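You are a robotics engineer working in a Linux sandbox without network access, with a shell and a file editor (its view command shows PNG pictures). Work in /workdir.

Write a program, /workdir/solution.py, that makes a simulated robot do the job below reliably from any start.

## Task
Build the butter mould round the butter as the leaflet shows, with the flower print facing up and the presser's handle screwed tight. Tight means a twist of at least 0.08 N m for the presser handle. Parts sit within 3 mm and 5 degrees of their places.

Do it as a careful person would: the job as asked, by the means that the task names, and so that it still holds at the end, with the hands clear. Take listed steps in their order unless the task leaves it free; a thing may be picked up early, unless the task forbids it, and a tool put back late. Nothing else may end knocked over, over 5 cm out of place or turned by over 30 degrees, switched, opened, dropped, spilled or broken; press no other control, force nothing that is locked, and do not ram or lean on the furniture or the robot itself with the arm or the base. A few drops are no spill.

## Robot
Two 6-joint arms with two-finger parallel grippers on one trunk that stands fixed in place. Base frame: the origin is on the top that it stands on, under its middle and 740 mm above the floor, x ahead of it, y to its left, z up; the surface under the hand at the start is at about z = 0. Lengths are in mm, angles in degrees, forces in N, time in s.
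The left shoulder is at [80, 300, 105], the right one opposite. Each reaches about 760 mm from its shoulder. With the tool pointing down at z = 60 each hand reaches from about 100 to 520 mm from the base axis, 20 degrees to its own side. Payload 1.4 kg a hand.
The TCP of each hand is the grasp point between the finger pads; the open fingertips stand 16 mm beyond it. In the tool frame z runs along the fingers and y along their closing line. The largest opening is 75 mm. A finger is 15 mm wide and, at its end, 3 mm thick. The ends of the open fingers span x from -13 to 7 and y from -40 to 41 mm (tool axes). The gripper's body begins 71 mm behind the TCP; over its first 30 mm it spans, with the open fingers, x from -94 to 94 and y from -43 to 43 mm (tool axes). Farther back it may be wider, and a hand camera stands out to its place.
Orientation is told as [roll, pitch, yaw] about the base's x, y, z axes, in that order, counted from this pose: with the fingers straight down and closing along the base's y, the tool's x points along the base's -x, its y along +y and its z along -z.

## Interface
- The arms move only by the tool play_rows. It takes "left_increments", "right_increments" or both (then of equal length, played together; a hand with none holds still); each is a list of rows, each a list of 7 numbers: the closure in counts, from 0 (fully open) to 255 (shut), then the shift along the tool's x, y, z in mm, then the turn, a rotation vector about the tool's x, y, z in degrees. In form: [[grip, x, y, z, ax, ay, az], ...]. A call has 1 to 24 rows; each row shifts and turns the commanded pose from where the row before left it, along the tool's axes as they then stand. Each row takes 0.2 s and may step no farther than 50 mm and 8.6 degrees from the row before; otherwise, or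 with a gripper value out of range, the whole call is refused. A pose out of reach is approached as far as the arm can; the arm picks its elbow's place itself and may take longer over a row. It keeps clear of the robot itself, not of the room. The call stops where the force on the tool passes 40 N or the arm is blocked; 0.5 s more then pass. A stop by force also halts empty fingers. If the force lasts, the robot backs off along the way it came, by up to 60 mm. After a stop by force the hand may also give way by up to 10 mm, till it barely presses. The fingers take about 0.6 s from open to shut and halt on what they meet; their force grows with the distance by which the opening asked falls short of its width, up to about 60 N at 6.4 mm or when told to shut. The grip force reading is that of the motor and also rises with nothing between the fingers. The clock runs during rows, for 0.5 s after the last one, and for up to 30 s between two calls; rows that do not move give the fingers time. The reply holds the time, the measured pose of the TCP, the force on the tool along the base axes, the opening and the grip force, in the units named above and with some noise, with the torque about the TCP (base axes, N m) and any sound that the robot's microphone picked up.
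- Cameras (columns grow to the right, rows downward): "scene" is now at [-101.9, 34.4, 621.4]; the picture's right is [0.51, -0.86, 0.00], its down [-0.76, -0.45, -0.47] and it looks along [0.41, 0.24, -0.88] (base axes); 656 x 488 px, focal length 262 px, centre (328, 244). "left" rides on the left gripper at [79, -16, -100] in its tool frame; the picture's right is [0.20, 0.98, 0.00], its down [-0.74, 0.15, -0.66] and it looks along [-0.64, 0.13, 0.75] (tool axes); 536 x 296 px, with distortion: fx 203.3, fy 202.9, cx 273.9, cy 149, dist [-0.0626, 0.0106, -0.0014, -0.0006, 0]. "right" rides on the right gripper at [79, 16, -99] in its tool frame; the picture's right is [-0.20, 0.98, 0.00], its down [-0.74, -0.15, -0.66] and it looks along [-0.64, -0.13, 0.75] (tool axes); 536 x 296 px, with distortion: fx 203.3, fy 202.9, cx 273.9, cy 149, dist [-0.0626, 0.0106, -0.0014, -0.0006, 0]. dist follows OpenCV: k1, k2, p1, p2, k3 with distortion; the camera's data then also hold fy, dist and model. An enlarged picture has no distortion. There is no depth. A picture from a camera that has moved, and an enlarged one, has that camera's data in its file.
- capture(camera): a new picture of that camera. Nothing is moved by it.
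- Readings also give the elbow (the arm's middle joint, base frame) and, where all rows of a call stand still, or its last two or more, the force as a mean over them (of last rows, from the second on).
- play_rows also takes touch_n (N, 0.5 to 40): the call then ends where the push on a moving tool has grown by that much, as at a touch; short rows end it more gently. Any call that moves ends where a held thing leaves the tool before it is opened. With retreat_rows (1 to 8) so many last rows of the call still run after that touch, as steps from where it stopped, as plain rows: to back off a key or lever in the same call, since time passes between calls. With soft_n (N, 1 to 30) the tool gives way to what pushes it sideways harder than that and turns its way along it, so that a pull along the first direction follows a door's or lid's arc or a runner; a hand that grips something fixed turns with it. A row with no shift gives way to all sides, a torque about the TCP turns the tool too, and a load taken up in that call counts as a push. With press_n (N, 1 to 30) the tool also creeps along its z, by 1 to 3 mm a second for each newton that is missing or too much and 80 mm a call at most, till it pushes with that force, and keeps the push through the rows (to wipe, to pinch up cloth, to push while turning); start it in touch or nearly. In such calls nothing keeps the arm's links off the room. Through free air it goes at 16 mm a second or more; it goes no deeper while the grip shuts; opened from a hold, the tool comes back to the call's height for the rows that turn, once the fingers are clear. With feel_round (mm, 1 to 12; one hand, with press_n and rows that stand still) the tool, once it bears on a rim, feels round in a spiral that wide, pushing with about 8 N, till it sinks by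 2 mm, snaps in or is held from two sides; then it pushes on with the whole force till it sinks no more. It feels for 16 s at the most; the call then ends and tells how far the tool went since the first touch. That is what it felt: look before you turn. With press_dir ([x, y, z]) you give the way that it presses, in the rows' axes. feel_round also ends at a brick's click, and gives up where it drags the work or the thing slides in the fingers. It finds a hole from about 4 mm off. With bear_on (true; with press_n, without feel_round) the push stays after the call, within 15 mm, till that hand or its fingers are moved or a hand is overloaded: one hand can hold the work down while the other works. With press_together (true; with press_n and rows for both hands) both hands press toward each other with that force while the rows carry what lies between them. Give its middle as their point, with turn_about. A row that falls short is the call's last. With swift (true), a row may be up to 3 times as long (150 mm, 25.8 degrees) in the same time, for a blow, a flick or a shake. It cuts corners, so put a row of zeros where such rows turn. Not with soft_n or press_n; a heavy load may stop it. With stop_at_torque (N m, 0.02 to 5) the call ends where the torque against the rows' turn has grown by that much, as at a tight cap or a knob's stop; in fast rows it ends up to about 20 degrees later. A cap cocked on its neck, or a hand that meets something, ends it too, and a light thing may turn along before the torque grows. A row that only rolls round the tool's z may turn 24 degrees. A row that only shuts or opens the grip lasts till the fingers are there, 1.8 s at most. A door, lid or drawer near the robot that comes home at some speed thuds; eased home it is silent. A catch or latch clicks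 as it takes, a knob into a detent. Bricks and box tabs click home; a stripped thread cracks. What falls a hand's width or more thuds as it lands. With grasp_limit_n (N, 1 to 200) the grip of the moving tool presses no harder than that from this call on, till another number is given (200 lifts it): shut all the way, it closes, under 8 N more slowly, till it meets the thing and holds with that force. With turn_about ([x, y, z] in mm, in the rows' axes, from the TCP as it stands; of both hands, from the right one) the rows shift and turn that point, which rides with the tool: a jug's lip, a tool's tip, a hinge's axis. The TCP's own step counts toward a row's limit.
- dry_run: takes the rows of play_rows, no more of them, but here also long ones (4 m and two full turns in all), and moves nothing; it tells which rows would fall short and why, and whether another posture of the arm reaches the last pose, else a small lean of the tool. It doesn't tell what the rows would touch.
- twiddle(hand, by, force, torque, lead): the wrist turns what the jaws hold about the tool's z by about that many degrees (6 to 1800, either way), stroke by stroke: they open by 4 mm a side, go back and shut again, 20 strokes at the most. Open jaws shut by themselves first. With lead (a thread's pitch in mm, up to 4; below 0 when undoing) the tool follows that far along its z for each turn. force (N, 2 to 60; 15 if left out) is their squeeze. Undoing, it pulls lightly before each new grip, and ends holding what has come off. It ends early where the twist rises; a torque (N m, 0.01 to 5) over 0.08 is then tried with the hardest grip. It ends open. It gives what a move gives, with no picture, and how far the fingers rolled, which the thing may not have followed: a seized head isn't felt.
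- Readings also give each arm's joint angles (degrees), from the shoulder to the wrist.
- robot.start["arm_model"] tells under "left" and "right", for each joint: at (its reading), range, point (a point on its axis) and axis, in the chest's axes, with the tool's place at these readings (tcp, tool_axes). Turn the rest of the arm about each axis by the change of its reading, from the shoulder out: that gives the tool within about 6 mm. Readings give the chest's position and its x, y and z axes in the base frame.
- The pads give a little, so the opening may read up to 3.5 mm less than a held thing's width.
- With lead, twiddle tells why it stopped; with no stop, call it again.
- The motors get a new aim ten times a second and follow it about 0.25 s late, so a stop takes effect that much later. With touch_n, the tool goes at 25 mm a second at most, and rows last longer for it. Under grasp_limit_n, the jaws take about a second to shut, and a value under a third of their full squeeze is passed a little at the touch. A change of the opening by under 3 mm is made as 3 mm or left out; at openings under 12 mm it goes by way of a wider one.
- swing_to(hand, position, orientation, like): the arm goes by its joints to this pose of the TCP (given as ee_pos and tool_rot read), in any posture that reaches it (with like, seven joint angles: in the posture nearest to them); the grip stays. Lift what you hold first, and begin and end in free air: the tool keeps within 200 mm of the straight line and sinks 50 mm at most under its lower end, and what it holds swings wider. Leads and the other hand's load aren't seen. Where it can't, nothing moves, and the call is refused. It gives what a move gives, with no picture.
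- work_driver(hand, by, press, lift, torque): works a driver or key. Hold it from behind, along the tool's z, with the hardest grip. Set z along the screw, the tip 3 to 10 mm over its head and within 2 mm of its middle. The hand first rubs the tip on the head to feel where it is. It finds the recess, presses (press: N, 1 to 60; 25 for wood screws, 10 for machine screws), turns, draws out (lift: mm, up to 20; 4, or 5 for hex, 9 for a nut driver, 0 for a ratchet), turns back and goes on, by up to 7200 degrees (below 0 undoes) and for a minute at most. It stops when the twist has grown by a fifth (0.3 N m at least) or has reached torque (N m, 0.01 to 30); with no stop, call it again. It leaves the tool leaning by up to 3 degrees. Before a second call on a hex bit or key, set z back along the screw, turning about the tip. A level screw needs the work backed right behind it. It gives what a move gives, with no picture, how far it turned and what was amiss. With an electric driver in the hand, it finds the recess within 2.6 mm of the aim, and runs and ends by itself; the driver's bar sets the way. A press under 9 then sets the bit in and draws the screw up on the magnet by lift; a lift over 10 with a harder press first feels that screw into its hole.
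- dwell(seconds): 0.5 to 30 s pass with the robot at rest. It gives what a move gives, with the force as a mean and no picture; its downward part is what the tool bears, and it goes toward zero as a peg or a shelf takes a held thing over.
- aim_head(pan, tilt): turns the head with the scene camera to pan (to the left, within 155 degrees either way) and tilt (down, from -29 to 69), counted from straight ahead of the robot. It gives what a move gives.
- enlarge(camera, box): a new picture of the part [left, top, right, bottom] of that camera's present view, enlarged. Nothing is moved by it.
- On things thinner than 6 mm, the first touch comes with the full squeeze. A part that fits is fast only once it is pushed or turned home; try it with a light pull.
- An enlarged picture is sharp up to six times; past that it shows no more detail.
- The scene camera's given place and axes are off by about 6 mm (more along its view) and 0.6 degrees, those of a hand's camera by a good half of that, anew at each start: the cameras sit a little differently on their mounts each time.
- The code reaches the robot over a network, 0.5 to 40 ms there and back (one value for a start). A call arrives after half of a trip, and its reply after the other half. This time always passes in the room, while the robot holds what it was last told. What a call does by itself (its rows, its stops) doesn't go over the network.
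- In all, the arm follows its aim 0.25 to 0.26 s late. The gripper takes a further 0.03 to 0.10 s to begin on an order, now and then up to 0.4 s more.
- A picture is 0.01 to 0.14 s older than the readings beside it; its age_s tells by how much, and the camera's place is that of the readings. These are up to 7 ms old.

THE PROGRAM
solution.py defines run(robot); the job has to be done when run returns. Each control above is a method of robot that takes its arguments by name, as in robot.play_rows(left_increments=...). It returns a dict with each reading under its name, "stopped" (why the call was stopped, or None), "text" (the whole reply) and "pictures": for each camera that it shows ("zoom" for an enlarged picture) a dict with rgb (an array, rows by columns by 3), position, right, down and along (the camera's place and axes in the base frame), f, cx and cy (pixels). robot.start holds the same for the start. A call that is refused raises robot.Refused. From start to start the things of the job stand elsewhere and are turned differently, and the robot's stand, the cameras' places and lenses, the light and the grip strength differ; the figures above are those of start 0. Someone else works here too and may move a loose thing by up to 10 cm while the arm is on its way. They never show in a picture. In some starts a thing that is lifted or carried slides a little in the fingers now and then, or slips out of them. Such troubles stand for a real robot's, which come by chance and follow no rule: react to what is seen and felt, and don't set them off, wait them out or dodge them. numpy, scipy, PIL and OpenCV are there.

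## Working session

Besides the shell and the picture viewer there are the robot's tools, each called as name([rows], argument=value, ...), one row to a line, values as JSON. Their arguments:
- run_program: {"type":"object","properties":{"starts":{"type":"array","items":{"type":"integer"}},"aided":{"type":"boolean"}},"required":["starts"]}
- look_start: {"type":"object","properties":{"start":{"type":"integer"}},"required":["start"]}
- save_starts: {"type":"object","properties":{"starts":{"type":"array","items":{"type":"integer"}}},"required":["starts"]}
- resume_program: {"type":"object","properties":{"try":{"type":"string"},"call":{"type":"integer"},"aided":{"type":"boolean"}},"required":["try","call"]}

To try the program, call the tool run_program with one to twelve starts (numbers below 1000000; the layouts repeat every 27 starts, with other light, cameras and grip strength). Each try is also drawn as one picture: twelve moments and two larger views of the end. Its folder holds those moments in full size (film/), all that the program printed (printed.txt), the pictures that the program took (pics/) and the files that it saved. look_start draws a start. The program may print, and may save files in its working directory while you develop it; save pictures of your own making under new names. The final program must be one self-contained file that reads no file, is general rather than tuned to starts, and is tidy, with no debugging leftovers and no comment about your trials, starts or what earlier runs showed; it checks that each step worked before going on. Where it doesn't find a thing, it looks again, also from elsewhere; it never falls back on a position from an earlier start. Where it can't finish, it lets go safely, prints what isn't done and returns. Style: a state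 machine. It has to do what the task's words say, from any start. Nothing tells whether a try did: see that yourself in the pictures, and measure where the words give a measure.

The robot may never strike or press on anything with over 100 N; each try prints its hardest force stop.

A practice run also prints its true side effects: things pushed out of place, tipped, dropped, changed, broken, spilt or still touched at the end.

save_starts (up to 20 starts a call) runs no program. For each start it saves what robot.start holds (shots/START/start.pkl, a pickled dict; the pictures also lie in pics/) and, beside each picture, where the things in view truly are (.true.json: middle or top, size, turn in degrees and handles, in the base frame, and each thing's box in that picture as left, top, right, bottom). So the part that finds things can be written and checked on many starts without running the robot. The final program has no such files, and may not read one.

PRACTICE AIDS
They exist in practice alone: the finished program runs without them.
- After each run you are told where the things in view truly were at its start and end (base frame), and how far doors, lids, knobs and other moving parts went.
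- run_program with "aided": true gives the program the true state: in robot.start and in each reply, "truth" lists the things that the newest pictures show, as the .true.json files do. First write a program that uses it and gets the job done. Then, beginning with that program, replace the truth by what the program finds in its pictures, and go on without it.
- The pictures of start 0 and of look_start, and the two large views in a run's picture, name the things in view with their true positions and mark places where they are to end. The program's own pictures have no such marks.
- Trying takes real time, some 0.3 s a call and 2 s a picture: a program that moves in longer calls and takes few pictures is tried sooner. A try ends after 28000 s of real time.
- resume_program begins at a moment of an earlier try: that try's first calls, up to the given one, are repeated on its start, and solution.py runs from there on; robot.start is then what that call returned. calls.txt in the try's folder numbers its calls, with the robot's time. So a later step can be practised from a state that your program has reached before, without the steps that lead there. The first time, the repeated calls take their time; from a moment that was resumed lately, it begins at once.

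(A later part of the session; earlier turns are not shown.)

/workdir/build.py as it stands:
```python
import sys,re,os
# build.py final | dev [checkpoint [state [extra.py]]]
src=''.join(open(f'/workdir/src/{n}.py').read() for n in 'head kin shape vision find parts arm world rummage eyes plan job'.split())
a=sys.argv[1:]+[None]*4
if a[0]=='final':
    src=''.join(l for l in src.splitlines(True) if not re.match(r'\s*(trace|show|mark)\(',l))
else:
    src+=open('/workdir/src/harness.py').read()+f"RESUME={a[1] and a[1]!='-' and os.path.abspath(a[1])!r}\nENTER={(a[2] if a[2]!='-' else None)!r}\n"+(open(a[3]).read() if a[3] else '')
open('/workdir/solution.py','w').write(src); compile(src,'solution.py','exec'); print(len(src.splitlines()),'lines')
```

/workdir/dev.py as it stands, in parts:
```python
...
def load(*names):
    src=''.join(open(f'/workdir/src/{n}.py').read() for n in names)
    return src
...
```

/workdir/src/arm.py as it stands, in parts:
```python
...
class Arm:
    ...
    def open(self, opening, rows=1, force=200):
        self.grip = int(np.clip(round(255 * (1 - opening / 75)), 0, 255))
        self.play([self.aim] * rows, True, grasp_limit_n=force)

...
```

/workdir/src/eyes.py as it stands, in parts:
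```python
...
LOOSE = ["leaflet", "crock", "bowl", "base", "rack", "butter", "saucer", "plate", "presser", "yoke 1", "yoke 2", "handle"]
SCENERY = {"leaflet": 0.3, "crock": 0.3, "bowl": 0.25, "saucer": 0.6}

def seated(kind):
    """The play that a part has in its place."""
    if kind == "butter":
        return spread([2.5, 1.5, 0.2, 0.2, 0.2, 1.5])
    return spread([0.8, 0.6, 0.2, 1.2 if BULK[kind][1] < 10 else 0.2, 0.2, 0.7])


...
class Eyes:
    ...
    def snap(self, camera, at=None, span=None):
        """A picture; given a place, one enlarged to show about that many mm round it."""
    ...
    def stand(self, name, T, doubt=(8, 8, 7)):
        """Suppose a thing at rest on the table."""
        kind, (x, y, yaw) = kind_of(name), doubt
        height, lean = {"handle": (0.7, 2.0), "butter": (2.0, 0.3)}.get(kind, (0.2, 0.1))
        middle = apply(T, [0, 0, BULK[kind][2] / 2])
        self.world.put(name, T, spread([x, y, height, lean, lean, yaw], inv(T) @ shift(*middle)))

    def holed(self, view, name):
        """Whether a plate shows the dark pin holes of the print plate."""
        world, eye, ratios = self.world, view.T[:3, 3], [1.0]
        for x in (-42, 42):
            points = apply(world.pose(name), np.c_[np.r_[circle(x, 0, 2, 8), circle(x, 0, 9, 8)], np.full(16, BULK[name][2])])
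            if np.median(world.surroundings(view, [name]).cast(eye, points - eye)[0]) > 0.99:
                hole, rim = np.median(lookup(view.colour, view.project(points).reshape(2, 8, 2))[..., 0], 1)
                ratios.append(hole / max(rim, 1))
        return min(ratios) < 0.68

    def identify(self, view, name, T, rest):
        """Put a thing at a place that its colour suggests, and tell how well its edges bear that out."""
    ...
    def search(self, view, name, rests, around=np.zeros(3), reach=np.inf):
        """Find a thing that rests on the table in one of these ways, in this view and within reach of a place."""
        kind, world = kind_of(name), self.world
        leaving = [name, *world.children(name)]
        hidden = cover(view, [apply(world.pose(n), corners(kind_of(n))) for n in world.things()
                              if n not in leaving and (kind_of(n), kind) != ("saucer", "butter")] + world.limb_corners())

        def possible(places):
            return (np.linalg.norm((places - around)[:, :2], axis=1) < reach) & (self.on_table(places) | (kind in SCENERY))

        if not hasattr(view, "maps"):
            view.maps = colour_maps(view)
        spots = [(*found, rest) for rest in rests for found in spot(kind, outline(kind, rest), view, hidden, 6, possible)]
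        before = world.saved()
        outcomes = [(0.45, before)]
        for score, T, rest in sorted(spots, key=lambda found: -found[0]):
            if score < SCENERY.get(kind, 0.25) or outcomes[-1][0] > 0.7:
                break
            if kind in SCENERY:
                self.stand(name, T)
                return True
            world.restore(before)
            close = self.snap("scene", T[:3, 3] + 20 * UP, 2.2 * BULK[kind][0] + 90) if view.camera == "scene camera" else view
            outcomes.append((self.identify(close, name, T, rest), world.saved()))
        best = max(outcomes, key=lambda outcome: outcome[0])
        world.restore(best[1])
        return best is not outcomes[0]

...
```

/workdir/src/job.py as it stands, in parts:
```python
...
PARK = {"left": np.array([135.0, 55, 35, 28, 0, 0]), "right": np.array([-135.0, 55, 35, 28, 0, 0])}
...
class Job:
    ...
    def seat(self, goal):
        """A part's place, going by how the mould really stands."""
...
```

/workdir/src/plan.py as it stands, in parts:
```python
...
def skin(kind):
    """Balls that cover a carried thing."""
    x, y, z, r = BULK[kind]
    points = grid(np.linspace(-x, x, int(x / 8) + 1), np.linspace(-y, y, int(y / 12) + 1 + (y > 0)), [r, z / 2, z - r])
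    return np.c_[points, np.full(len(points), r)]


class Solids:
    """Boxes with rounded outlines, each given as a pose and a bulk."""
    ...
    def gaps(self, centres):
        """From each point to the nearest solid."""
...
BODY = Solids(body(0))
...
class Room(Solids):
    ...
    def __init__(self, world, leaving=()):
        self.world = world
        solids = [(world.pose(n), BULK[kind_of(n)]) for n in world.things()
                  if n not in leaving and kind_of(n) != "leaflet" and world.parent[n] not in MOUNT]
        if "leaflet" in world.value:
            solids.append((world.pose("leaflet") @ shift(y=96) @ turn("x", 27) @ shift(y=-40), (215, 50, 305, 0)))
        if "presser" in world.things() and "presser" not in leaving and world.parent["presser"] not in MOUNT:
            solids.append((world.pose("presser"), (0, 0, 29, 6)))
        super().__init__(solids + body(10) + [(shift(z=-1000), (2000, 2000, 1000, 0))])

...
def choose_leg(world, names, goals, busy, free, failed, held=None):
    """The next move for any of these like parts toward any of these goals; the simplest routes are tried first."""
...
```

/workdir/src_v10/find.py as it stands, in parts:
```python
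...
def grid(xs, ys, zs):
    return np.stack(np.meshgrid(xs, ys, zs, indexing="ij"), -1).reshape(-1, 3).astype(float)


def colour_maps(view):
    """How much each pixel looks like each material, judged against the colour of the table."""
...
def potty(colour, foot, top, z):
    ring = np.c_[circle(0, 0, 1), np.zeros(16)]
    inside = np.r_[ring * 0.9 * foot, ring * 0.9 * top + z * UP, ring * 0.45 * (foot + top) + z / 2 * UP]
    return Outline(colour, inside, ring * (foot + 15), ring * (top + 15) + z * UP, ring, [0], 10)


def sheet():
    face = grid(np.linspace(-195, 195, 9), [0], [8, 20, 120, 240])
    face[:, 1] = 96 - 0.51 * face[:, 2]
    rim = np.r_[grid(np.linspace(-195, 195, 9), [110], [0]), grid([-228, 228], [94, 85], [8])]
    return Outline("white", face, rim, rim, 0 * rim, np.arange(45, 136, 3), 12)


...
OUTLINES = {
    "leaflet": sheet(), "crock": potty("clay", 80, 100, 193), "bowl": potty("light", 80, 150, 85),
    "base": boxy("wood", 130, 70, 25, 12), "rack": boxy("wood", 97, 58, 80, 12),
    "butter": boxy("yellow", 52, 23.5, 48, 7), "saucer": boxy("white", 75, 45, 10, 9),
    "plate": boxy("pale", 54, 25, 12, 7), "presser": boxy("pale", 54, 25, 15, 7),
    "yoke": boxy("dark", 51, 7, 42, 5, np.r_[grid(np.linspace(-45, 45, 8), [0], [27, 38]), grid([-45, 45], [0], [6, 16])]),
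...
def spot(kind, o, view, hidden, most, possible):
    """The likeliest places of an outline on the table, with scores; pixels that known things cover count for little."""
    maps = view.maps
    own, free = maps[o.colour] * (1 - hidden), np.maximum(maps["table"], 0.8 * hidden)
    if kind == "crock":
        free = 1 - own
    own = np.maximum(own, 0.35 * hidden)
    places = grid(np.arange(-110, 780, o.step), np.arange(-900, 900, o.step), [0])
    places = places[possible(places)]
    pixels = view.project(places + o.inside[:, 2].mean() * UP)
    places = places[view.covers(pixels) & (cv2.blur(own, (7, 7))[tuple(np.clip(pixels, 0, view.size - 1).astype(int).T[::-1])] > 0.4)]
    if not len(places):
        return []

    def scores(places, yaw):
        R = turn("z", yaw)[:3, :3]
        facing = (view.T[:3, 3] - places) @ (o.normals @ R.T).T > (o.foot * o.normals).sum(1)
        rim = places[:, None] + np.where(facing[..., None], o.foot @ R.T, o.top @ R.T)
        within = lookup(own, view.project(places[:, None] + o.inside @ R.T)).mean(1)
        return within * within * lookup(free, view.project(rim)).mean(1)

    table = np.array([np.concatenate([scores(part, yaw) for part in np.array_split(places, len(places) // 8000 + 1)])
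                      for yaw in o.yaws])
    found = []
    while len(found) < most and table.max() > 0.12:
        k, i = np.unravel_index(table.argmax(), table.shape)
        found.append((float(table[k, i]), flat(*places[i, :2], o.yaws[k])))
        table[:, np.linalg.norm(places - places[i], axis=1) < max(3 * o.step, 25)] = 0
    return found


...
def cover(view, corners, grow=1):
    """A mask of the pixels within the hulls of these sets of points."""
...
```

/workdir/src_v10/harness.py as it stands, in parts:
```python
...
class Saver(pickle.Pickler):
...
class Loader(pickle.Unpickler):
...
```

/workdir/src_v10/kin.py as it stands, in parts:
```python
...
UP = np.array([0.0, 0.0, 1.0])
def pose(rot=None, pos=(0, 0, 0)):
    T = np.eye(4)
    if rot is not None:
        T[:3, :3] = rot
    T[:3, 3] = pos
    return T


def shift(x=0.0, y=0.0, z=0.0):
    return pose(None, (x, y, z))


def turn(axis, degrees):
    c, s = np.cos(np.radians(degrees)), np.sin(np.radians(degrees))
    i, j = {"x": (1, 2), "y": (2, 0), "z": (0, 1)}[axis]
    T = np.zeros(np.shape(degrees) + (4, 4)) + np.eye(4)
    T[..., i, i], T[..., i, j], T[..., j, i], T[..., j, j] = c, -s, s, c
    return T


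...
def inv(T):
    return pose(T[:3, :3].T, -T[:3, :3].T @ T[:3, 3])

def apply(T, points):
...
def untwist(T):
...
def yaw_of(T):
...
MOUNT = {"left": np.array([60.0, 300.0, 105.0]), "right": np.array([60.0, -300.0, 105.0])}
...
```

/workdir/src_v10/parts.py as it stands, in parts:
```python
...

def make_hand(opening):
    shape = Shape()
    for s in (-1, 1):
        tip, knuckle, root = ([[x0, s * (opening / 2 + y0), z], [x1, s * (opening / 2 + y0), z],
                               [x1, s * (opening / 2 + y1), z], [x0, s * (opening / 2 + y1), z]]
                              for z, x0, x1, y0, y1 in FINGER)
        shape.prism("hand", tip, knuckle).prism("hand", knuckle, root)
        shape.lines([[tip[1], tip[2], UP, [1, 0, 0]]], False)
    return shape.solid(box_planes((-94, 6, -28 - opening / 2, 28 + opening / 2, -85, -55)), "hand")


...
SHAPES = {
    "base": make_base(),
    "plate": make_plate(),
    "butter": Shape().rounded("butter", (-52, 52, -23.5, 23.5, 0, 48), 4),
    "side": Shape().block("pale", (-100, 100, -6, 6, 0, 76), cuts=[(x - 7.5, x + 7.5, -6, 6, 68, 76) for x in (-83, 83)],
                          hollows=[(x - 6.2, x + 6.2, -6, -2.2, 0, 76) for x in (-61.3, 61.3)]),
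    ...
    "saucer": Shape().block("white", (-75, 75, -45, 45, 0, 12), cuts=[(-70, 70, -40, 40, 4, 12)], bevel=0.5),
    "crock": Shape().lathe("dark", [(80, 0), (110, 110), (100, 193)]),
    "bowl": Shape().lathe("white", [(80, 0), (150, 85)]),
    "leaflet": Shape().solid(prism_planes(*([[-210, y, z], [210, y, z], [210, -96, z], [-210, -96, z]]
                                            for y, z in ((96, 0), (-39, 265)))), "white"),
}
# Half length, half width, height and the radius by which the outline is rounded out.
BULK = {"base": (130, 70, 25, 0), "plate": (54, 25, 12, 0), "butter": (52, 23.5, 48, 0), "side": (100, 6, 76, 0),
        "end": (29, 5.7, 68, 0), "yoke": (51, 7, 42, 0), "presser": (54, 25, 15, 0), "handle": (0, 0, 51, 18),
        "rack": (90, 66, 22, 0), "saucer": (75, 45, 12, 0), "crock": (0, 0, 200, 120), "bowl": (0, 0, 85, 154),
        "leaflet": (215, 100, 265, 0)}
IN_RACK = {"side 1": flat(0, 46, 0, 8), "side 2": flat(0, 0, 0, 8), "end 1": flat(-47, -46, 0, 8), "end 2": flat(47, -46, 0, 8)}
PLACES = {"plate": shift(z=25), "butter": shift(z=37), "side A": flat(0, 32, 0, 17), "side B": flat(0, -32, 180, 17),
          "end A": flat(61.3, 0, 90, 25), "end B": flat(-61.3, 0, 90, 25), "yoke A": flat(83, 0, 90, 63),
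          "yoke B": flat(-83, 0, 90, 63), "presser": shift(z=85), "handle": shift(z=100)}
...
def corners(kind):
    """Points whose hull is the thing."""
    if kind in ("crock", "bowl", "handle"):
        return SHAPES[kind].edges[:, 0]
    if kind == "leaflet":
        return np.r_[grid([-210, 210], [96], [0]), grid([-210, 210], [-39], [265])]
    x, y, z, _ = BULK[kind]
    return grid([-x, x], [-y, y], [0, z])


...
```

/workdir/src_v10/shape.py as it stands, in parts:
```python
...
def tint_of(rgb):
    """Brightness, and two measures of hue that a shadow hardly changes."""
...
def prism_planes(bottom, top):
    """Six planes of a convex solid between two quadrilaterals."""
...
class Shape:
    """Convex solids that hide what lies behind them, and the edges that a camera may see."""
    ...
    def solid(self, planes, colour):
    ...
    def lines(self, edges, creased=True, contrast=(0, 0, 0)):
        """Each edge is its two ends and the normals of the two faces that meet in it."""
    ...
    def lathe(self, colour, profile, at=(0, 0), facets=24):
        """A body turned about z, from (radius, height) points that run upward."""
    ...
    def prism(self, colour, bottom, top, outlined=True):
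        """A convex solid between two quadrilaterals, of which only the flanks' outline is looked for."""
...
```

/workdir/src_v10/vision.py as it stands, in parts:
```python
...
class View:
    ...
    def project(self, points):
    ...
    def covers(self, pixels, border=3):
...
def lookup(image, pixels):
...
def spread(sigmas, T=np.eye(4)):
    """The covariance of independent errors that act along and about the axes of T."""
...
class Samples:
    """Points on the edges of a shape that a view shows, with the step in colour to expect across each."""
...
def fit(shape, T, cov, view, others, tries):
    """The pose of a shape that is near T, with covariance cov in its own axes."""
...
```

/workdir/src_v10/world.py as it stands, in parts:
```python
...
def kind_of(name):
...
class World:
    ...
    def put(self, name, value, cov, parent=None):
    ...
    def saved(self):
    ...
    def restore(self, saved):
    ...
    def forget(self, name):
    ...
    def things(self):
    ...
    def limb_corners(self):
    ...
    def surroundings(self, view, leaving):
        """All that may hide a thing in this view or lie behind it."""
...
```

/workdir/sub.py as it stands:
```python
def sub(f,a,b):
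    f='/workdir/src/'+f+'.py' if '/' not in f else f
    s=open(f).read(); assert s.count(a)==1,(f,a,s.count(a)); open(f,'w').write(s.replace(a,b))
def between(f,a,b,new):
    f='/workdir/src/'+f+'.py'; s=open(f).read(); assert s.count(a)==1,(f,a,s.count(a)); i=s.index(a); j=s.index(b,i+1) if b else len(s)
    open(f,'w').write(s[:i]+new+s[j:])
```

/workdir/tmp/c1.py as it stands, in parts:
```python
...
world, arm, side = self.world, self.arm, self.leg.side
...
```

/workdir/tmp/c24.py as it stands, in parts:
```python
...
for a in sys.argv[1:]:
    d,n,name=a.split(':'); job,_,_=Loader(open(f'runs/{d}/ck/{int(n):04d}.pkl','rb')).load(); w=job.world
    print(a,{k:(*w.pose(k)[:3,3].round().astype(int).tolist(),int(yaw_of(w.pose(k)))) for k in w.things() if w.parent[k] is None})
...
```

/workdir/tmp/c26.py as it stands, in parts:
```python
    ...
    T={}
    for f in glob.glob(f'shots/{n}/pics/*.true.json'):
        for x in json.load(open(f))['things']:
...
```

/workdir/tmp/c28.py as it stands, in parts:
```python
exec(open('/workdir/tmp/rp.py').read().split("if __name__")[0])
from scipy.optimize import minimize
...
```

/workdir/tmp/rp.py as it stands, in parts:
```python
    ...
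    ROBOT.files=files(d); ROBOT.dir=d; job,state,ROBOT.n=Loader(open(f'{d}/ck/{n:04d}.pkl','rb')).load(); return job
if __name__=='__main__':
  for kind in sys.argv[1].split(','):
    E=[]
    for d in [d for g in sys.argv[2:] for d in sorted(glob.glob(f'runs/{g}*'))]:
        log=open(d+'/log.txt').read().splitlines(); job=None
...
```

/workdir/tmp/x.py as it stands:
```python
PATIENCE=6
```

View /workdir/tmp/a.png

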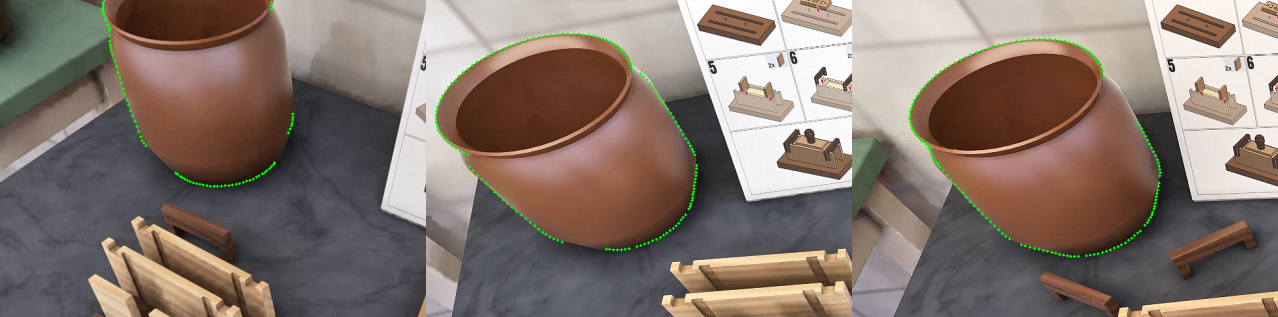

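```bash
cd /workdir && cp -r src src_v11 && python3 - <<'E'
from sub import *
sub('parts','''    "crock": Shape().lathe("dark", [(80, 0), (110, 110), (100, 193)]),
    "bowl": Shape().lathe("white", [(80, 0), (150, 85)]),
    "leaflet": Shape().solid(prism_planes(*([[-210, y, z], [210, y, z], [210, -96, z], [-210, -96, z]]
                                            for y, z in ((96, 0), (-39, 265)))), "white"),
''','''    "crock": Shape().lathe("dark", [(79, 0), (106, 46), (108, 130), (100, 193)]),
    "bowl": Shape().lathe("white", [(84, 0), (150, 85)]),
    "leaflet": make_leaflet(),
''')
sub('parts','''def make_hand(opening):''','''def make_leaflet():
    foot, top = ([[-210, y, z], [210, y, z], [210, y - 5, z], [-210, y - 5, z]] for y, z in ((98, 3), (-53, 265)))
    return Shape().prism("white", foot, top).lines([[*foot[:2], [0, 0.87, 0.5], -UP]], False)


def make_hand(opening):''')
sub('parts','''    if kind in ("crock", "bowl", "handle"):
        return SHAPES[kind].edges[:, 0]
    if kind == "leaflet":
        return np.r_[grid([-210, 210], [96], [0]), grid([-210, 210], [-39], [265])]
''','''    if kind in ("crock", "bowl", "handle"):
        return SHAPES[kind].edges[:, 0]
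    if kind == "leaflet":
        return SHAPES[kind].edges[:, :2].reshape(-1, 3)
''')
sub('parts','''"crock": (0, 0, 200, 120), "bowl": (0, 0, 85, 154),
        "leaflet": (215, 100, 265, 0)}
''','''"crock": (0, 0, 193, 108), "bowl": (0, 0, 85, 150),
        "leaflet": (210, 98, 265, 0)}
# What the arms keep clear of, as poses and bulks.
HULLS = {kind: [(np.eye(4), bulk)] for kind, bulk in BULK.items()} | {
    "presser": [(np.eye(4), BULK["presser"]), (np.eye(4), (0, 0, 29, 6))],
    "crock": [(shift(z=z), (0, 0, 198 - z, r)) for z, r in ((0, 99), (25, 113))],
    "bowl": [(shift(z=z), (0, 0, 89 - z, r)) for z, r in ((0, 107), (25, 126), (50, 140), (68, 154))],
    "leaflet": [(shift(y=98) @ turn("x", 30) @ shift(y=-45), (215, 50, 310, 0))]}
''')
sub('plan','''        solids = [(world.pose(n), BULK[kind_of(n)]) for n in world.things()
                  if n not in leaving and kind_of(n) != "leaflet" and world.parent[n] not in MOUNT]
        if "leaflet" in world.value:
            solids.append((world.pose("leaflet") @ shift(y=96) @ turn("x", 27) @ shift(y=-40), (215, 50, 305, 0)))
        if "presser" in world.things() and "presser" not in leaving and world.parent["presser"] not in MOUNT:
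            solids.append((world.pose("presser"), (0, 0, 29, 6)))
''','''        solids = [(world.pose(n) @ T, bulk) for n in world.things() if n not in leaving and world.parent[n] not in MOUNT
                  for T, bulk in HULLS[kind_of(n)]]
''')
sub('find','face[:, 1] = 96 - 0.51 * face[:, 2]','face[:, 1] = 98 - 0.57 * face[:, 2]')
sub('find','''potty("clay", 80, 100, 193), "bowl": potty("light", 80, 150, 85)''','''potty("clay", 80, 100, 193), "bowl": potty("light", 84, 150, 85)''')
sub('eyes','''            if kind in SCENERY:
                self.stand(name, T)
                return True
''','''            if kind in SCENERY:
                self.size_up(view, name, T, 30 if kind == "crock" else 12)
                return True
''')
sub('eyes','''    def holed(self, view, name):''','''    def size_up(self, view, name, T, doubt):
        """Fit a thing that only stands in the way; its shape is too rough to learn the camera's place from."""
        found = fit(SHAPES[name], T, spread([doubt, doubt, 0, 0, 0, 3]), view, self.world.surroundings(view, [name]), 4)
        trace("size_up", name, found.support, found.weakest, untwist(inv(T) @ found.T)[[0, 1, 5]])
        self.stand(name, found.T if found.support > 0.4 else T)

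    def holed(self, view, name):''')
E
python3 --version; grep -n "def yaw_of" -A3 src/kin.py
cat > tmp/c29.py <<'E'
exec(open('/workdir/tmp/rp.py').read().split("if __name__")[0])
import time
LAST=[]
def trace(*a):
    if a[0]=='size_up': LAST[:]=a
TR={}
for n in range(27):
    for f in glob.glob(f'shots/{n}/pics/*.true.json'):
        for x in json.load(open(f))['things']: TR[n,x['name'].split()[-1]]=(*x['centre'][:2],x['yaw'])
for d in [d for g in sys.argv[1:] for d in sorted(glob.glob(f'runs/{g}*'))]:
    ck=sorted(glob.glob(d+'/ck/*'))
    if not ck: continue
    job,_,_=Loader(open(ck[0],'rb')).load(); w,e=job.world,job.eyes; L=int(d.split('start')[1])%27
    v=e.table; v.colour=tint_of(v.rgb); top=v.maps['top']; v.T=w.pose(v.camera); v.maps=colour_maps(v); v.maps['top']=top
    full=w.saved(); out=[]
    old={n:w.pose(n) for n in SCENERY if n in w.value}
    for n in w.things(): w.forget(n)
    for n in SCENERY:
        if n=='saucer': w.restore(full); w.forget(n)
        t=time.time(); ok=e.search(v,n,[np.eye(4)])
        if not ok: out.append(f'{n[0]}: --{"!" if (L,n) in TR else ""}'); continue
        T=w.pose(n); tr=TR.get((L,n))
        out.append(f'{n[0]}: s{LAST[2]:.2f}/{LAST[3]:.2f} mv{np.hypot(*LAST[4][:2]):3.0f} '+(f'e({T[0,3]-tr[0]:3.0f},{T[1,3]-tr[1]:3.0f})' if tr else ' '*10))
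    b=TR.get((L,'base')); w.restore(full)
    print(d[5:].replace('start',''),f'{L:2d}',' | '.join(out),(w.pose('base')[:2,3]-b[:2]).round() if b and 'base' in w.value else '')
E
time python3 tmp/c29.py 050 045 042
```

```text
Python 3.13.15
54:def yaw_of(T):
55-    return np.degrees(np.arctan2(T[1, 0], T[0, 0]))
56-
57-
050_218  2 l: s0.91/0.85 mv 14            | c: s0.78/0.75 mv  2 e( -4,  2) | b: s0.79/0.74 mv 15 e(  3,  6) | s: --! [4. 0.]
050_219  3 l: s0.97/0.97 mv 12 e(  1, -2) | c: s0.75/0.71 mv  8 e(-10, -4) | b: s0.77/0.68 mv 21 e( -2,  1) | s: s0.68/0.67 mv  7 e(  5, -6) [-1. -4.]
050_224  8 l: s0.96/0.94 mv  6            | c: s0.76/0.73 mv122            | b: s0.80/0.78 mv 16 e( -5, -2) | s: s0.64/0.62 mv  5 e(  3, -6) [ 0. -4.]
050_227 11 l: s0.95/0.90 mv  7 e(-11,  6) | c: s0.76/0.73 mv  7 e(-18,  5) | b: s0.69/0.55 mv 18 e(-17,  8) | s: s0.71/0.69 mv  6 e(-11,  3) [-13.   6.]
050_231 15 l: s0.98/0.97 mv  8 e(  2,  4) | c: s0.71/0.68 mv  5 e( -3,  1) | b: s0.73/0.69 mv 14 e( -5,  8) | s: s0.66/0.64 mv  4 e(  5,  2) [2. 5.]
050_233 17 l: s0.97/0.96 mv  5            | c: s0.68/0.63 mv  5            | b: s0.81/0.79 mv 11 e( -1,  2) | s: s0.63/0.60 mv  3 e(  9, -1) [7. 0.]
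050_234 18 l: s0.98/0.96 mv 12 e(  1, -8) | c: s0.65/0.54 mv  5 e( -3, -9) | b: s0.69/0.60 mv 21 e( -7, -4) | s: s0.67/0.64 mv  1 e(  1,-10) [-1. -6.]
050_235 19 l: s0.97/0.96 mv 12 e(  2,  9) | c: s0.74/0.71 mv  8 e( -9,  7) | b: s0.80/0.73 mv 17 e( -0, 13) | s: s0.69/0.66 mv  4 e(  5,  6) [0. 6.]
050_237 21 l: s0.97/0.96 mv  6 e( -3,  7) | c: s0.71/0.68 mv  5 e(-13,  4) | b: s0.80/0.75 mv 13 e( -4, 10) | s: s0.69/0.68 mv  7 e(  3,  3) [-3.  4.]
050_238 22 l: s0.94/0.89 mv 13 e(  1,  2) | c: s0.82/0.82 mv  5 e( -4, -0) | b: s0.79/0.74 mv  8 e( -6,  6) | s: s0.75/0.72 mv  5 e(  2,  2) [-1.  2.]
050_240 24 l: s0.96/0.92 mv  7 e(  2, -9) | c: s0.72/0.70 mv  4 e( -3,-10) | b: s0.08/0.11 mv  8            | s: s0.69/0.67 mv  3 e(  2,-13) [-0. -8.]
050_241 25 l: s0.97/0.94 mv  5 e(  5, 14) | c: s0.75/0.70 mv 11 e(-10, 12) | b: s0.71/0.62 mv 16 e(  6, 19) | s: s0.67/0.65 mv  5 e(  9,  7) [ 4. 10.]
045_173 11 l: --! | c: s0.62/0.56 mv  7 e(  3, -0) | b: s0.34/0.33 mv  9 e(-21,470) | s: s0.66/0.61 mv  3 e(  9, -6) [ 6. -2.]
045_189  0 l: s0.95/0.95 mv  7 e(  2,  6) | c: s0.73/0.66 mv  8            | b: s0.77/0.77 mv  6 e( -8,  6) | s: s0.68/0.68 mv  5 e(  2,  6) [0. 5.]
045_191  2 l: s0.93/0.88 mv  5            | c: s0.74/0.72 mv  4 e( -5,-11) | b: s0.79/0.73 mv 13 e(-14, -6) | s: --! [-4. -9.]
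045_192  3 l: s0.96/0.96 mv  7 e(  4,  3) | c: s0.69/0.67 mv 10 e( -6,  3) | b: s0.75/0.67 mv  8 e( -0,  7) | s: s0.63/0.61 mv  2 e(  7,  1) [2. 3.]
045_193  4 l: s0.96/0.92 mv 11 e( -0,  4) | c: s0.75/0.73 mv  5 e( -7,  0) | b: s0.70/0.63 mv  4 e( -8,  8) | s: s0.68/0.67 mv  5 e(  1,  2) [-1.  3.]
045_197  8 l: s0.95/0.93 mv  9            | c: s0.78/0.76 mv  7            | b: s0.87/0.87 mv 10 e( -5,  6) | s: s0.70/0.70 mv  3 e(  2,  2) [-2.  4.]
045_200 11 l: s0.92/0.82 mv 10 e(  3,  3) | c: s0.78/0.77 mv  8 e( -6,  2) | b: s0.59/0.50 mv 12 e( -2,  6) | s: s0.71/0.70 mv  3 e(  4, -1) [1. 2.]
045_204 15 l: s0.96/0.94 mv  4 e( -2,  4) | c: s0.75/0.73 mv  1 e( -8,  1) | b: s0.66/0.63 mv 10 e( -7,  9) | s: s0.69/0.67 mv  3 e(  1,  2) [-2.  4.]
045_209 20 l: s0.95/0.90 mv  5 e(  7, -4) | c: s0.83/0.83 mv  5 e(  1, -5) | b: s0.70/0.52 mv 10 e(  2, -3) | s: s0.70/0.69 mv  2 e(  9, -7) [ 5. -5.]
045_211 22 l: s0.96/0.94 mv 11 e(  7,  2) | c: s0.79/0.78 mv  1 e(  2,  0) | b: s0.76/0.71 mv  8 e( -0,  7) | s: s0.70/0.69 mv  5 e(  9,  2) [5. 2.]
045_212 23 l: s0.97/0.97 mv 12            | c: s0.78/0.75 mv  9            | b: s0.85/0.83 mv 13 e( -4,  4) | s: s0.56/0.52 mv  1 e(  7,  1) [-1.  3.]
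045_214 25 l: s0.96/0.94 mv  6 e( 12, -1) | c: s0.75/0.74 mv  6 e(  4, -1) | b: s0.75/0.65 mv 12 e(  8,  5) | s: s0.71/0.70 mv  3 e( 14, -5) [10. -2.]
042_162  0 l: s0.96/0.95 mv 12 e(  6,  2) | c: s0.79/0.72 mv  4            | b: s0.79/0.78 mv  5 e( -4,  2) | s: s0.71/0.71 mv  4 e(  6,  1) [3. 1.]
042_164  2 l: s0.94/0.91 mv 14            | c: s0.75/0.73 mv  2 e(  7, -8) | b: s0.80/0.75 mv 14 e(  4, -3) | s: --! [10. -7.]
042_171  9 l: s0.96/0.93 mv 16 e( 10,  0) | c: s0.69/0.65 mv  9 e(  1, -2) | b: s0.62/0.55 mv 15            | s: s0.66/0.65 mv  3 e( 12, -4) [ 9. -0.]
042_173 11 l: s0.98/0.95 mv  5 e( 12, -3) | c: s0.62/0.56 mv 10 e(  6, -1) | b: s0.53/0.38 mv 19 e(  4, -1) | s: s0.61/0.59 mv  2 e( 12, -7) [ 9. -2.]
042_174 12 l: s0.97/0.96 mv 10            | c: s0.76/0.74 mv  6 e(  1,  6) | b: s0.81/0.76 mv 13 e(  3, 11) | s: s0.68/0.67 mv  4 e( 10,  8) [6. 8.]
042_175 13 l: s0.96/0.93 mv 11 e(  5,-12) | c: s0.67/0.57 mv  3 e( -0,-13) | b: s0.65/0.56 mv  8            | s: s0.69/0.66 mv  5 e(  6,-14) [ 3. -9.]
042_179 17 l: s0.97/0.95 mv  2            | c: s0.65/0.64 mv 83            | b: s0.84/0.85 mv  8 e( -8,  6) | s: s0.62/0.61 mv  2 e(  0,  3) [-2.  4.]
042_180 18 l: s0.96/0.91 mv  5 e(  0,-10) | c: s0.75/0.69 mv  9 e( -6,-11) | b: s0.71/0.61 mv 11 e( -3, -7) | s: --! [ -1. -11.]
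042_181 19 l: s0.95/0.94 mv  4 e( 11, -7) | c: s0.80/0.78 mv  3 e( 10, -7) | b: s0.77/0.73 mv  6 e(  2,  0) | s: s0.72/0.71 mv  6 e( 12, -5) [11. -3.]
042_183 21 l: s0.95/0.92 mv 15 e( 10, -2) | c: s0.71/0.68 mv  4 e(  9, -3) | b: s0.71/0.68 mv 10 e(  1,  2) | s: s0.67/0.66 mv  6 e( 10, -1) [9. 1.]
042_184 22 l: s0.96/0.94 mv  7 e(  7, -6) | c: s0.70/0.60 mv  4 e(  3, -8) | b: s0.74/0.65 mv 21 e( -1, -2) | s: s0.71/0.69 mv  8 e(  7, -5) [ 5. -5.]
042_186 24 l: s0.97/0.94 mv  2 e(  1,  0) | c: s0.63/0.59 mv  5 e( -6, -1) | b: s0.08/0.08 mv  5            | s: s0.67/0.65 mv  7 e(  4, -5) [-1. -1.]
real	0m19.029s
user	0m17.947s
sys	0m0.463s
```

```bash
cd /workdir && cat > tmp/c30.py <<'E'
exec(open('/workdir/tmp/rp.py').read().split("if __name__")[0])
ims=[]
for d in sys.argv[1:]:
    ck=sorted(glob.glob(f'runs/{d}/ck/*')); job,_,_=Loader(open(ck[0],'rb')).load(); w,e=job.world,job.eyes
    v=e.table; v.colour=tint_of(v.rgb); v.T=w.pose(v.camera); im=v.rgb.copy(); v.maps=colour_maps(v)
    hidden=cover(v,w.limb_corners())
    for n in SCENERY:
        print(d,n,w.pose(n)[:2,3] if n in w.value else None,[(round(s,2),*T[:2,3].tolist()) for s,T in spot(n,OUTLINES[n],v,hidden,3,lambda p:p[:,0]>-1e3)])
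        if n in w.value:
            for q in Samples(SHAPES[n],w.pose(n),v,Shape(),3.0).pixels: im[int(q[1]),int(q[0])]=(0,255,0)
    ims.append(im[:340])
cv2.imwrite('tmp/a.png',np.hstack(ims)[...,::-1])
E
python3 tmp/c30.py 045_start173 050_start240
```

```text
045_start173 leaflet [ 598. -300.] [(0.29, 598.0, -300.0), (0.25, 418.0, -312.0), (0.21, 586.0, -240.0)]
045_start173 crock [620. 270.] [(0.82, 600.0, 260.0), (0.48, 630.0, 250.0), (0.46, 570.0, 240.0)]
045_start173 bowl [ 600. -710.] [(0.31, 570.0, -220.0), (0.29, 590.0, -710.0), (0.29, 560.0, -350.0)]
045_start173 saucer [ 358. -468.] [(1.0, 358.0, -468.0), (0.58, 349.0, -441.0), (0.57, 358.0, -495.0)]
050_start240 leaflet [658.   0.] [(0.66, 646.0, 0.0), (0.53, 658.0, -36.0), (0.48, 706.0, -108.0)]
050_start240 crock [530. 410.] [(0.78, 520.0, 400.0), (0.45, 490.0, 390.0), (0.45, 550.0, 400.0)]
050_start240 bowl [ 590. -830.] [(0.34, 490.0, -850.0), (0.34, 580.0, -830.0), (0.33, 530.0, -840.0)]
050_start240 saucer [ 430. -360.] [(1.0, 430.0, -360.0), (0.57, 439.0, -387.0), (0.53, 295.0, 612.0)]
```

View /workdir/tmp/a.png

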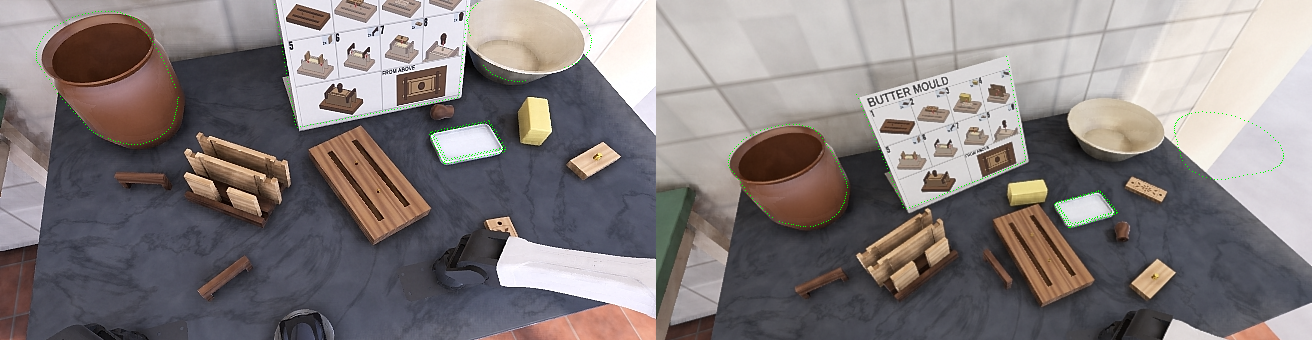

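```bash
cd /workdir && python3 - <<'E'
from sub import *
sub('find','np.arange(-110, 780, o.step), np.arange(-900, 900, o.step)','np.arange(-110, 880, o.step), np.arange(-900, 900, o.step)')
sub('eyes','''            if score < SCENERY.get(kind, 0.25) or outcomes[-1][0] > 0.7:
                break
            if kind in SCENERY:
                self.size_up(view, name, T, 30 if kind == "crock" else 12)
                return True
            world.restore(before)
            close = self.snap("scene", T[:3, 3] + 20 * UP, 2.2 * BULK[kind][0] + 90) if view.camera == "scene camera" else view
            outcomes.append((self.identify(close, name, T, rest), world.saved()))
''','''            if score < SCENERY.get(kind, 0.25) or outcomes[-1][0] > 0.7:
                break
            world.restore(before)
            if kind in SCENERY:
                support = self.size_up(view, name, T)
            else:
                close = self.snap("scene", T[:3, 3] + 20 * UP, 2.2 * BULK[kind][0] + 90) if view.camera == "scene camera" else view
                support = self.identify(close, name, T, rest)
            outcomes.append((support, world.saved()))
''')
between('eyes','    def size_up','    def holed','''    def size_up(self, view, name, T):
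        """Fit a thing that only stands in the way, and tell its support; its shape is too rough to learn the camera's place from."""
        doubt = 30 if name == "crock" else 14
        found = fit(SHAPES[name], T, spread([doubt, doubt, 0, 0, 0, 3]), view, self.world.surroundings(view, [name]), 4)
        trace("size_up", name, found.support, found.weakest, untwist(inv(T) @ found.T)[[0, 1, 5]])
        self.stand(name, found.T)
        return found.support

''')
sub('eyes','SCENERY = {"leaflet": 0.3, "crock": 0.3, "bowl": 0.25, "saucer": 0.6}','SCENERY = {"leaflet": 0.12, "crock": 0.12, "bowl": 0.12, "saucer": 0.6}')
sub('eyes','outcomes = [(0.45, before)]','outcomes = [(0.3 if kind in SCENERY else 0.45, before)]')
s=open('tmp/c29.py').read()
s=s.replace("if a[0]=='size_up': LAST[:]=a","if a[0]=='size_up': ALL.append(a); LAST[:]=max(ALL,key=lambda x:x[2])").replace("LAST=[]","LAST=[];ALL=[]").replace("t=time.time(); ok=","ALL.clear(); ok=")
s=s.replace("""f'{n[0]}: s{LAST[2]:.2f}/{LAST[3]:.2f} mv{np.hypot(*LAST[4][:2]):3.0f} '+(f'e({T[0,3]-tr[0]:3.0f},{T[1,3]-tr[1]:3.0f})' if tr else ' '*10))""","""f'{n[0]}: {LAST[2]:.2f} #{[x[2] for x in ALL].index(LAST[2])} '+(f'e{np.linalg.norm(T[:2,3]-tr[:2]-BE):3.0f}' if tr else ' '*4)); bad|=LAST[2]<.55 or bool(tr) and np.linalg.norm(T[:2,3]-tr[:2]-BE)>14""")
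s=s.replace("full=w.saved(); out=[]","full=w.saved(); out=[]; bad=False; BE=w.pose('base')[:2,3]-TR[L,'base'][:2]")
s=s.replace("if not ok: out","if not ok: bad|=n!='saucer'; out")
s=s.replace("    print(d[5:]","    N+=1\n    if bad: print(d[5:]").replace("TR={}","TR={};N=0")+"print(N)\n"
open('tmp/c29.py','w').write(s)
E
time python3 tmp/c29.py 050 045 042 041 040
```

```text
040_62  8 l: 0.97 #0      | c: -- | b: 0.83 #0 e  2 | s: 0.65 #0 e  6 [ 5. 15.]
60
real	0m44.621s
user	0m44.331s
sys	0m1.280s
```

```bash
cd /workdir && python3 tmp/c30.py 040_start62 042_start179; time python3 tmp/c29.py 033 029 025 035 2>&1 | tail
```

```text
040_start62 leaflet [766. 168.] [(0.35, 766.0, 168.0), (0.25, 754.0, 96.0), (0.23, 826.0, -36.0)]
040_start62 crock [-100.  350.] [(0.35, 640.0, 570.0), (0.34, -100.0, 350.0), (0.34, -110.0, 110.0)]
040_start62 bowl [ 550. -270.] [(0.66, 550.0, -280.0), (0.52, 580.0, -280.0), (0.38, 590.0, -250.0)]
040_start62 saucer [367.   0.] [(1.0, 367.0, -9.0), (0.58, 358.0, -36.0), (0.58, 376.0, 18.0)]
042_start179 leaflet [694. 228.] [(0.46, 682.0, 216.0), (0.36, 646.0, 108.0), (0.36, 670.0, 156.0)]
042_start179 crock [690. 550.] [(0.4, 690.0, 550.0), (0.38, 660.0, 530.0), (0.36, 750.0, 590.0)]
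042_start179 bowl [ 530. -320.] [(0.62, 530.0, -320.0), (0.35, 560.0, -300.0), (0.35, 870.0, -160.0)]
042_start179 saucer [349. -45.] [(1.0, 349.0, -45.0), (0.58, 340.0, -72.0), (0.54, 349.0, -18.0)]
033_51 24 l: 0.97 #0 e  3 | c: 0.76 #0 e  9 | b: -- | s: 0.73 #0 e  5 [ 8. 11.]
Traceback (most recent call last):
  File "/workdir/tmp/c29.py", line 14, in <module>
    v=e.table; v.colour=tint_of(v.rgb); top=v.maps['top']; v.T=w.pose(v.camera); v.maps=colour_maps(v); v.maps['top']=top
                                            ~~~~~~^^^^^^^
KeyError: 'top'
real	0m8.877s
user	0m8.752s
sys	0m0.301s
```

View /workdir/tmp/a.png

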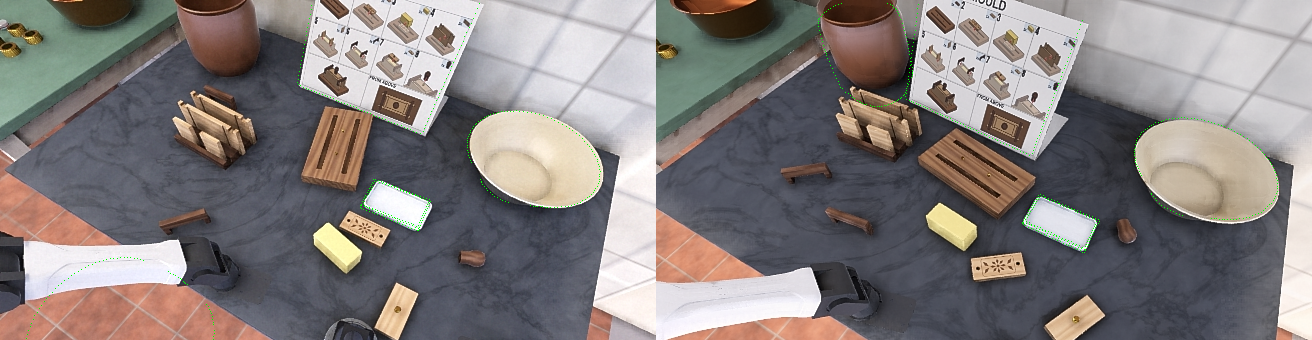

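```bash
cd /workdir && python3 - <<'E'
from sub import *
sub('find','''    def scores(places, yaw):
''','''    def share(image, points):
        """A tall thing may well reach beyond the picture."""
        pixels = view.project(points)
        return np.where(view.covers(pixels, 0), lookup(image, pixels), 0.7 * (BULK[kind][2] > 100)).mean(1)

    def scores(places, yaw):
''')
sub('find','''        within = lookup(own, view.project(places[:, None] + o.inside @ R.T)).mean(1)
        return within * within * lookup(free, view.project(rim)).mean(1)
''','''        return share(own, places[:, None] + o.inside @ R.T) ** 2 * share(free, rim)
''')
sub('find','max(3 * o.step, 25)]','max(3 * o.step, 25, BULK[kind][3] / 2)]')
sub('find','"leaflet": sheet(), "crock": potty("clay", 80, 100, 193), "bowl": potty("light"','"leaflet": sheet(), "crock": potty("clay", 80, 100, 193), "bowl": potty("light"')
E
time python3 tmp/c29.py 050 045 042 041 040 033 2>&1 | tail
```

```text
045_173 11 l: 0.98 #0 e  3 | c: 0.62 #2 e  7 | b: 0.54 #0 e  5 | s: 0.66 #0 e  5 [ 6. -2.]
042_173 11 l: 0.98 #0 e  3 | c: 0.62 #0 e  3 | b: 0.55 #0 e  5 | s: 0.61 #0 e  6 [ 9. -2.]
72
real	1m4.189s
user	1m3.144s
sys	0m1.713s
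```

```bash
cd /workdir && cat > tmp/rs.py <<'E'
def rescene(job):
    w,e=job.world,job.eyes
    v=e.table; v.colour=tint_of(v.rgb); top=v.maps['top']; v.T=w.pose(v.camera); v.maps=colour_maps(v); v.maps['top']=top
    full=w.saved(); qs={s:a.q for s,a in w.arms.items()}
    for s,a in w.arms.items(): a.q=PARK[s]
    for n in w.things(): w.forget(n)
    new={n:w.pose(n) for n in ('leaflet','crock','bowl') if e.search(v,n,[np.eye(4)])}
    for s,a in w.arms.items(): a.q=qs[s]
    w.restore(full)
    for n,T in new.items(): e.stand(n,T)
E
sed -i "s/; w=job.world$/; w=job.world; rescene(job)/; s/^import time/import time; exec(open('tmp\/rs.py').read())/" tmp/c24.py; python3 tmp/c24.py "050_start224:508:yoke 2" 050_start231:24:plate 050_start237:567:presser
```

```text
050_start224:508:yoke 2 {'leaflet': (754, 147, 0, 78), 'crock': (750, 634, 0, 0), 'bowl': (544, -288, 0, 0), 'base': (489, 175, 3, 5), 'rack': (415, 506, 0, -104), 'saucer': (367, -18, 0, 75), 'presser': (100, -69, 0, 169), 'handle': (261, -175, 13, -83), 'yoke 2': (555, 563, 0, 77)}
 joints [ 0.18  0.35  0.1   3.04 -0.37  0.78] [-0.  0.  0.  0. -0. -0.]
 reach [[38, 0], [49, 0]] checked [[38, 0], [49, 0]] rests 280 ('left', 'yoke A', np.float64(3.9185413360595702)) 0.4813961982727051
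 reach [[70, 0], [49, 0]] checked [[70, 0], [49, 0]] rests 1000 ('left', 'yoke A', np.float64(3.9185413360595702)) 2.0927016735076904
050_start231:24:plate {'leaflet': (617, 105, 0, 93), 'crock': (525, 469, 0, 0), 'bowl': (692, -459, 0, 0), 'base': (265, -70, 3, 157), 'rack': (293, 247, 0, -91), 'butter': (266, -316, 1, 86), 'saucer': (412, -279, 0, 96), 'plate': (465, -61, 0, 93), 'presser': (340, -460, 0, 103), 'yoke 1': (165, 225, 0, -63), 'yoke 2': (101, 101, 0, -76), 'handle': (479, -432, 14, -134)}
 joints [-0.  0. -0. -0.  0. -0.] [-0.  0.  0.  0. -0.  0.]
 reach [[30, 115], [62, 169]] checked [[30, 104], [60, 161]] rests 240 ('right', 'plate', np.float64(0.7150109052658081)) 0.9052829742431641
 reach [[60, 223], [62, 169]] checked [[58, 204], [60, 161]] rests 1000 ('right', 'plate', np.float64(0.7150109052658081)) 3.0842580795288086
050_start237:567:presser {'leaflet': (659, 182, 0, 91), 'crock': (539, 524, 0, 0), 'bowl': (634, -415, 0, 0), 'base': (326, 23, 3, 119), 'rack': (272, 279, 0, -83), 'saucer': (367, -216, 0, 96), 'presser': (456, -423, 0, 87), 'handle': (227, -276, 13, 10)}
 joints [ 0.    0.4   0.33 -2.02  1.01  2.44] [ 0.02  0.27 -0.15  0.73  1.48 -0.14]
 reach [[0, 164], [64, 111]] checked [[0, 0], [61, 101]] rests 0 None 0.5049731731414795
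 reach [[0, 326], [64, 111]] checked [[0, 0], [61, 101]] rests 0 None 0.751734733581543
```

```bash
cd /workdir && cat > tmp/c31.py <<'E'
import glob,re,numpy as np
N=0
for d in sorted(glob.glob('runs/0[3-5]*/log.txt')):
    L=open(d).read().splitlines()
    if not any('TRUTH' in l for l in L) or not any('== wake' in l for l in L) or not any('== grasp' in l for l in L): continue
    N+=1; last={}; state=''; out=[]
    for l in L:
        w=l.split()
        if len(w)>3 and w[2]=='==': state=' '.join(w[3:])
        if ' TRUTH ' in l:
            for m in re.findall(r"(\w+)\((-?\d+),(-?\d+),(-?\d+) y(-?\d+) t(\d+)\)",l):
                k,*v=m; v=np.array(list(map(int,v)))
                if k in('side','end'): continue
                if k=='yoke':
                    c=[kk for kk in last if kk.startswith('yoke')]
                    near=[kk for kk in c if np.hypot(*(last[kk]-v)[:2])<5]
                    k=near[0] if near else f'yoke{len(c)}' if len(c)<2 else min(c,key=lambda kk:np.hypot(*(last[kk]-v)[:2]))
                if k in last and 12<np.hypot(*(last[k]-v)[:2])<120 and abs(last[k][2]-v[2])<6 and v[2]<45 and state.split()[0] in('approach','grasp','true_up','choose','survey','recover'): out.append(f'{k} {np.hypot(*(last[k]-v)[:2]):.0f}mm {(v[3]-last[k][3]+180)%360-180}deg in {state}')
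                last[k]=v
    if out: print(d[5:-8],out)
print(N)
E
python3 tmp/c31.py
```

```text
030_start40 ['butter 64mm 1deg in grasp butter']
033_start50 ['butter 77mm 5deg in grasp butter']
033_start85 ['butter 81mm 6deg in grasp butter']
040_start57 ['presser 79mm 0deg in grasp presser']
041_start136 ['plate 90mm -2deg in grasp plate']
041_start141 ['presser 57mm 0deg in approach presser']
042_start164 ['yoke1 111mm 151deg in grasp yoke 1']
042_start174 ['yoke0 109mm 86deg in grasp yoke 2', 'presser 62mm 2deg in grasp presser']
045_start209 ['butter 51mm -1deg in grasp butter']
050_start237 ['presser 72mm 3deg in approach presser']
050_start240 ['presser 84mm -7deg in approach presser']
81
```

```bash
cd /workdir && cat > tmp/c32.py <<'E'
# planner on randomly moved parts
exec(open('/workdir/tmp/rp.py').read().split("if __name__")[0]); exec(open('tmp/rs.py').read())
import time
seen=set(); rng=np.random.default_rng(1); N=bad=tested=0
for d in [d for g in '050 045 042 041 040'.split() for d in sorted(glob.glob(f'runs/{g}*'))]:
    L=int(d.split('start')[1])%27
    if L in seen: continue
    seen.add(L); job,_,_=Loader(open(sorted(glob.glob(d+'/ck/*'))[0],'rb')).load(); w,e=job.world,job.eyes; rescene(job)
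    boards={'side A':'side 1','side B':'side 2','end A':'end 1','end B':'end 2','yoke A':'yoke 1','yoke B':'yoke 2'}
    for goal in PLACES:
        name=boards.get(goal,goal); kind=kind_of(name)
        if kind not in('side','end') and name in w.value:
            T0=w.value[name]
            others=Solids([(w.pose(n),BULK[kind_of(n)]) for n in w.things() if n!=name and not (kind=='butter' and n=='saucer' and np.linalg.norm((T0-w.pose(n))[:2,3])<20)])
            for k in range(9):
                for _ in range(50):
                    a=rng.uniform(0,6.28); T=shift(*rng.uniform(50,100)*np.array([np.cos(a),np.sin(a)]))@T0 if k else T0
                    p=apply(T,skin(kind)[:,:3]); p[:,2]=6; gap=others.gaps(p).min()-BULK[kind][3]
                    if not k or gap>4 and BODY.gaps(p).min()>10 and p[:,0].min()>40: break
                N+=1
                if k and gap>45 and min(np.linalg.norm(T[:2,3]-m[:2]) for m in MOUNT.values())<520 and BODY.gaps(p).min()>60: continue
                w.value[name]=T; t=time.time(); tested+=1
                leg=choose_leg(w,[name],{g:job.seat(g) for g in PLACES if kind_of(g)==kind and g not in job.filled},None,e.bare,[])
                if leg is None: bad+=1; print(d[5:],L,name,k,T[:2,3].round(),round(yaw_of(T)),'gap',round(gap),'body',round(BODY.gaps(p).min()),flush=True); Saver(open(f'/tmp/rp/case{bad}.pkl','wb')).dump((job,name,0))
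            w.value[name]=T0
        job.filled[goal]=name; w.put(name,PLACES[goal],seated(kind),'base')
    print('#',L,N,tested,bad,flush=True)
E
nohup python3 tmp/c32.py > /tmp/c32.txt 2>&1 &
python3 build.py dev - - tmp/x.py; sleep 45; cat /tmp/c32.txt
```

```text
2611 lines
# 2 54 29 0
# 3 108 64 0
050_start224 8 yoke 2 0 [450. 224.] -175 gap -3 body 294
# 8 162 98 1
```

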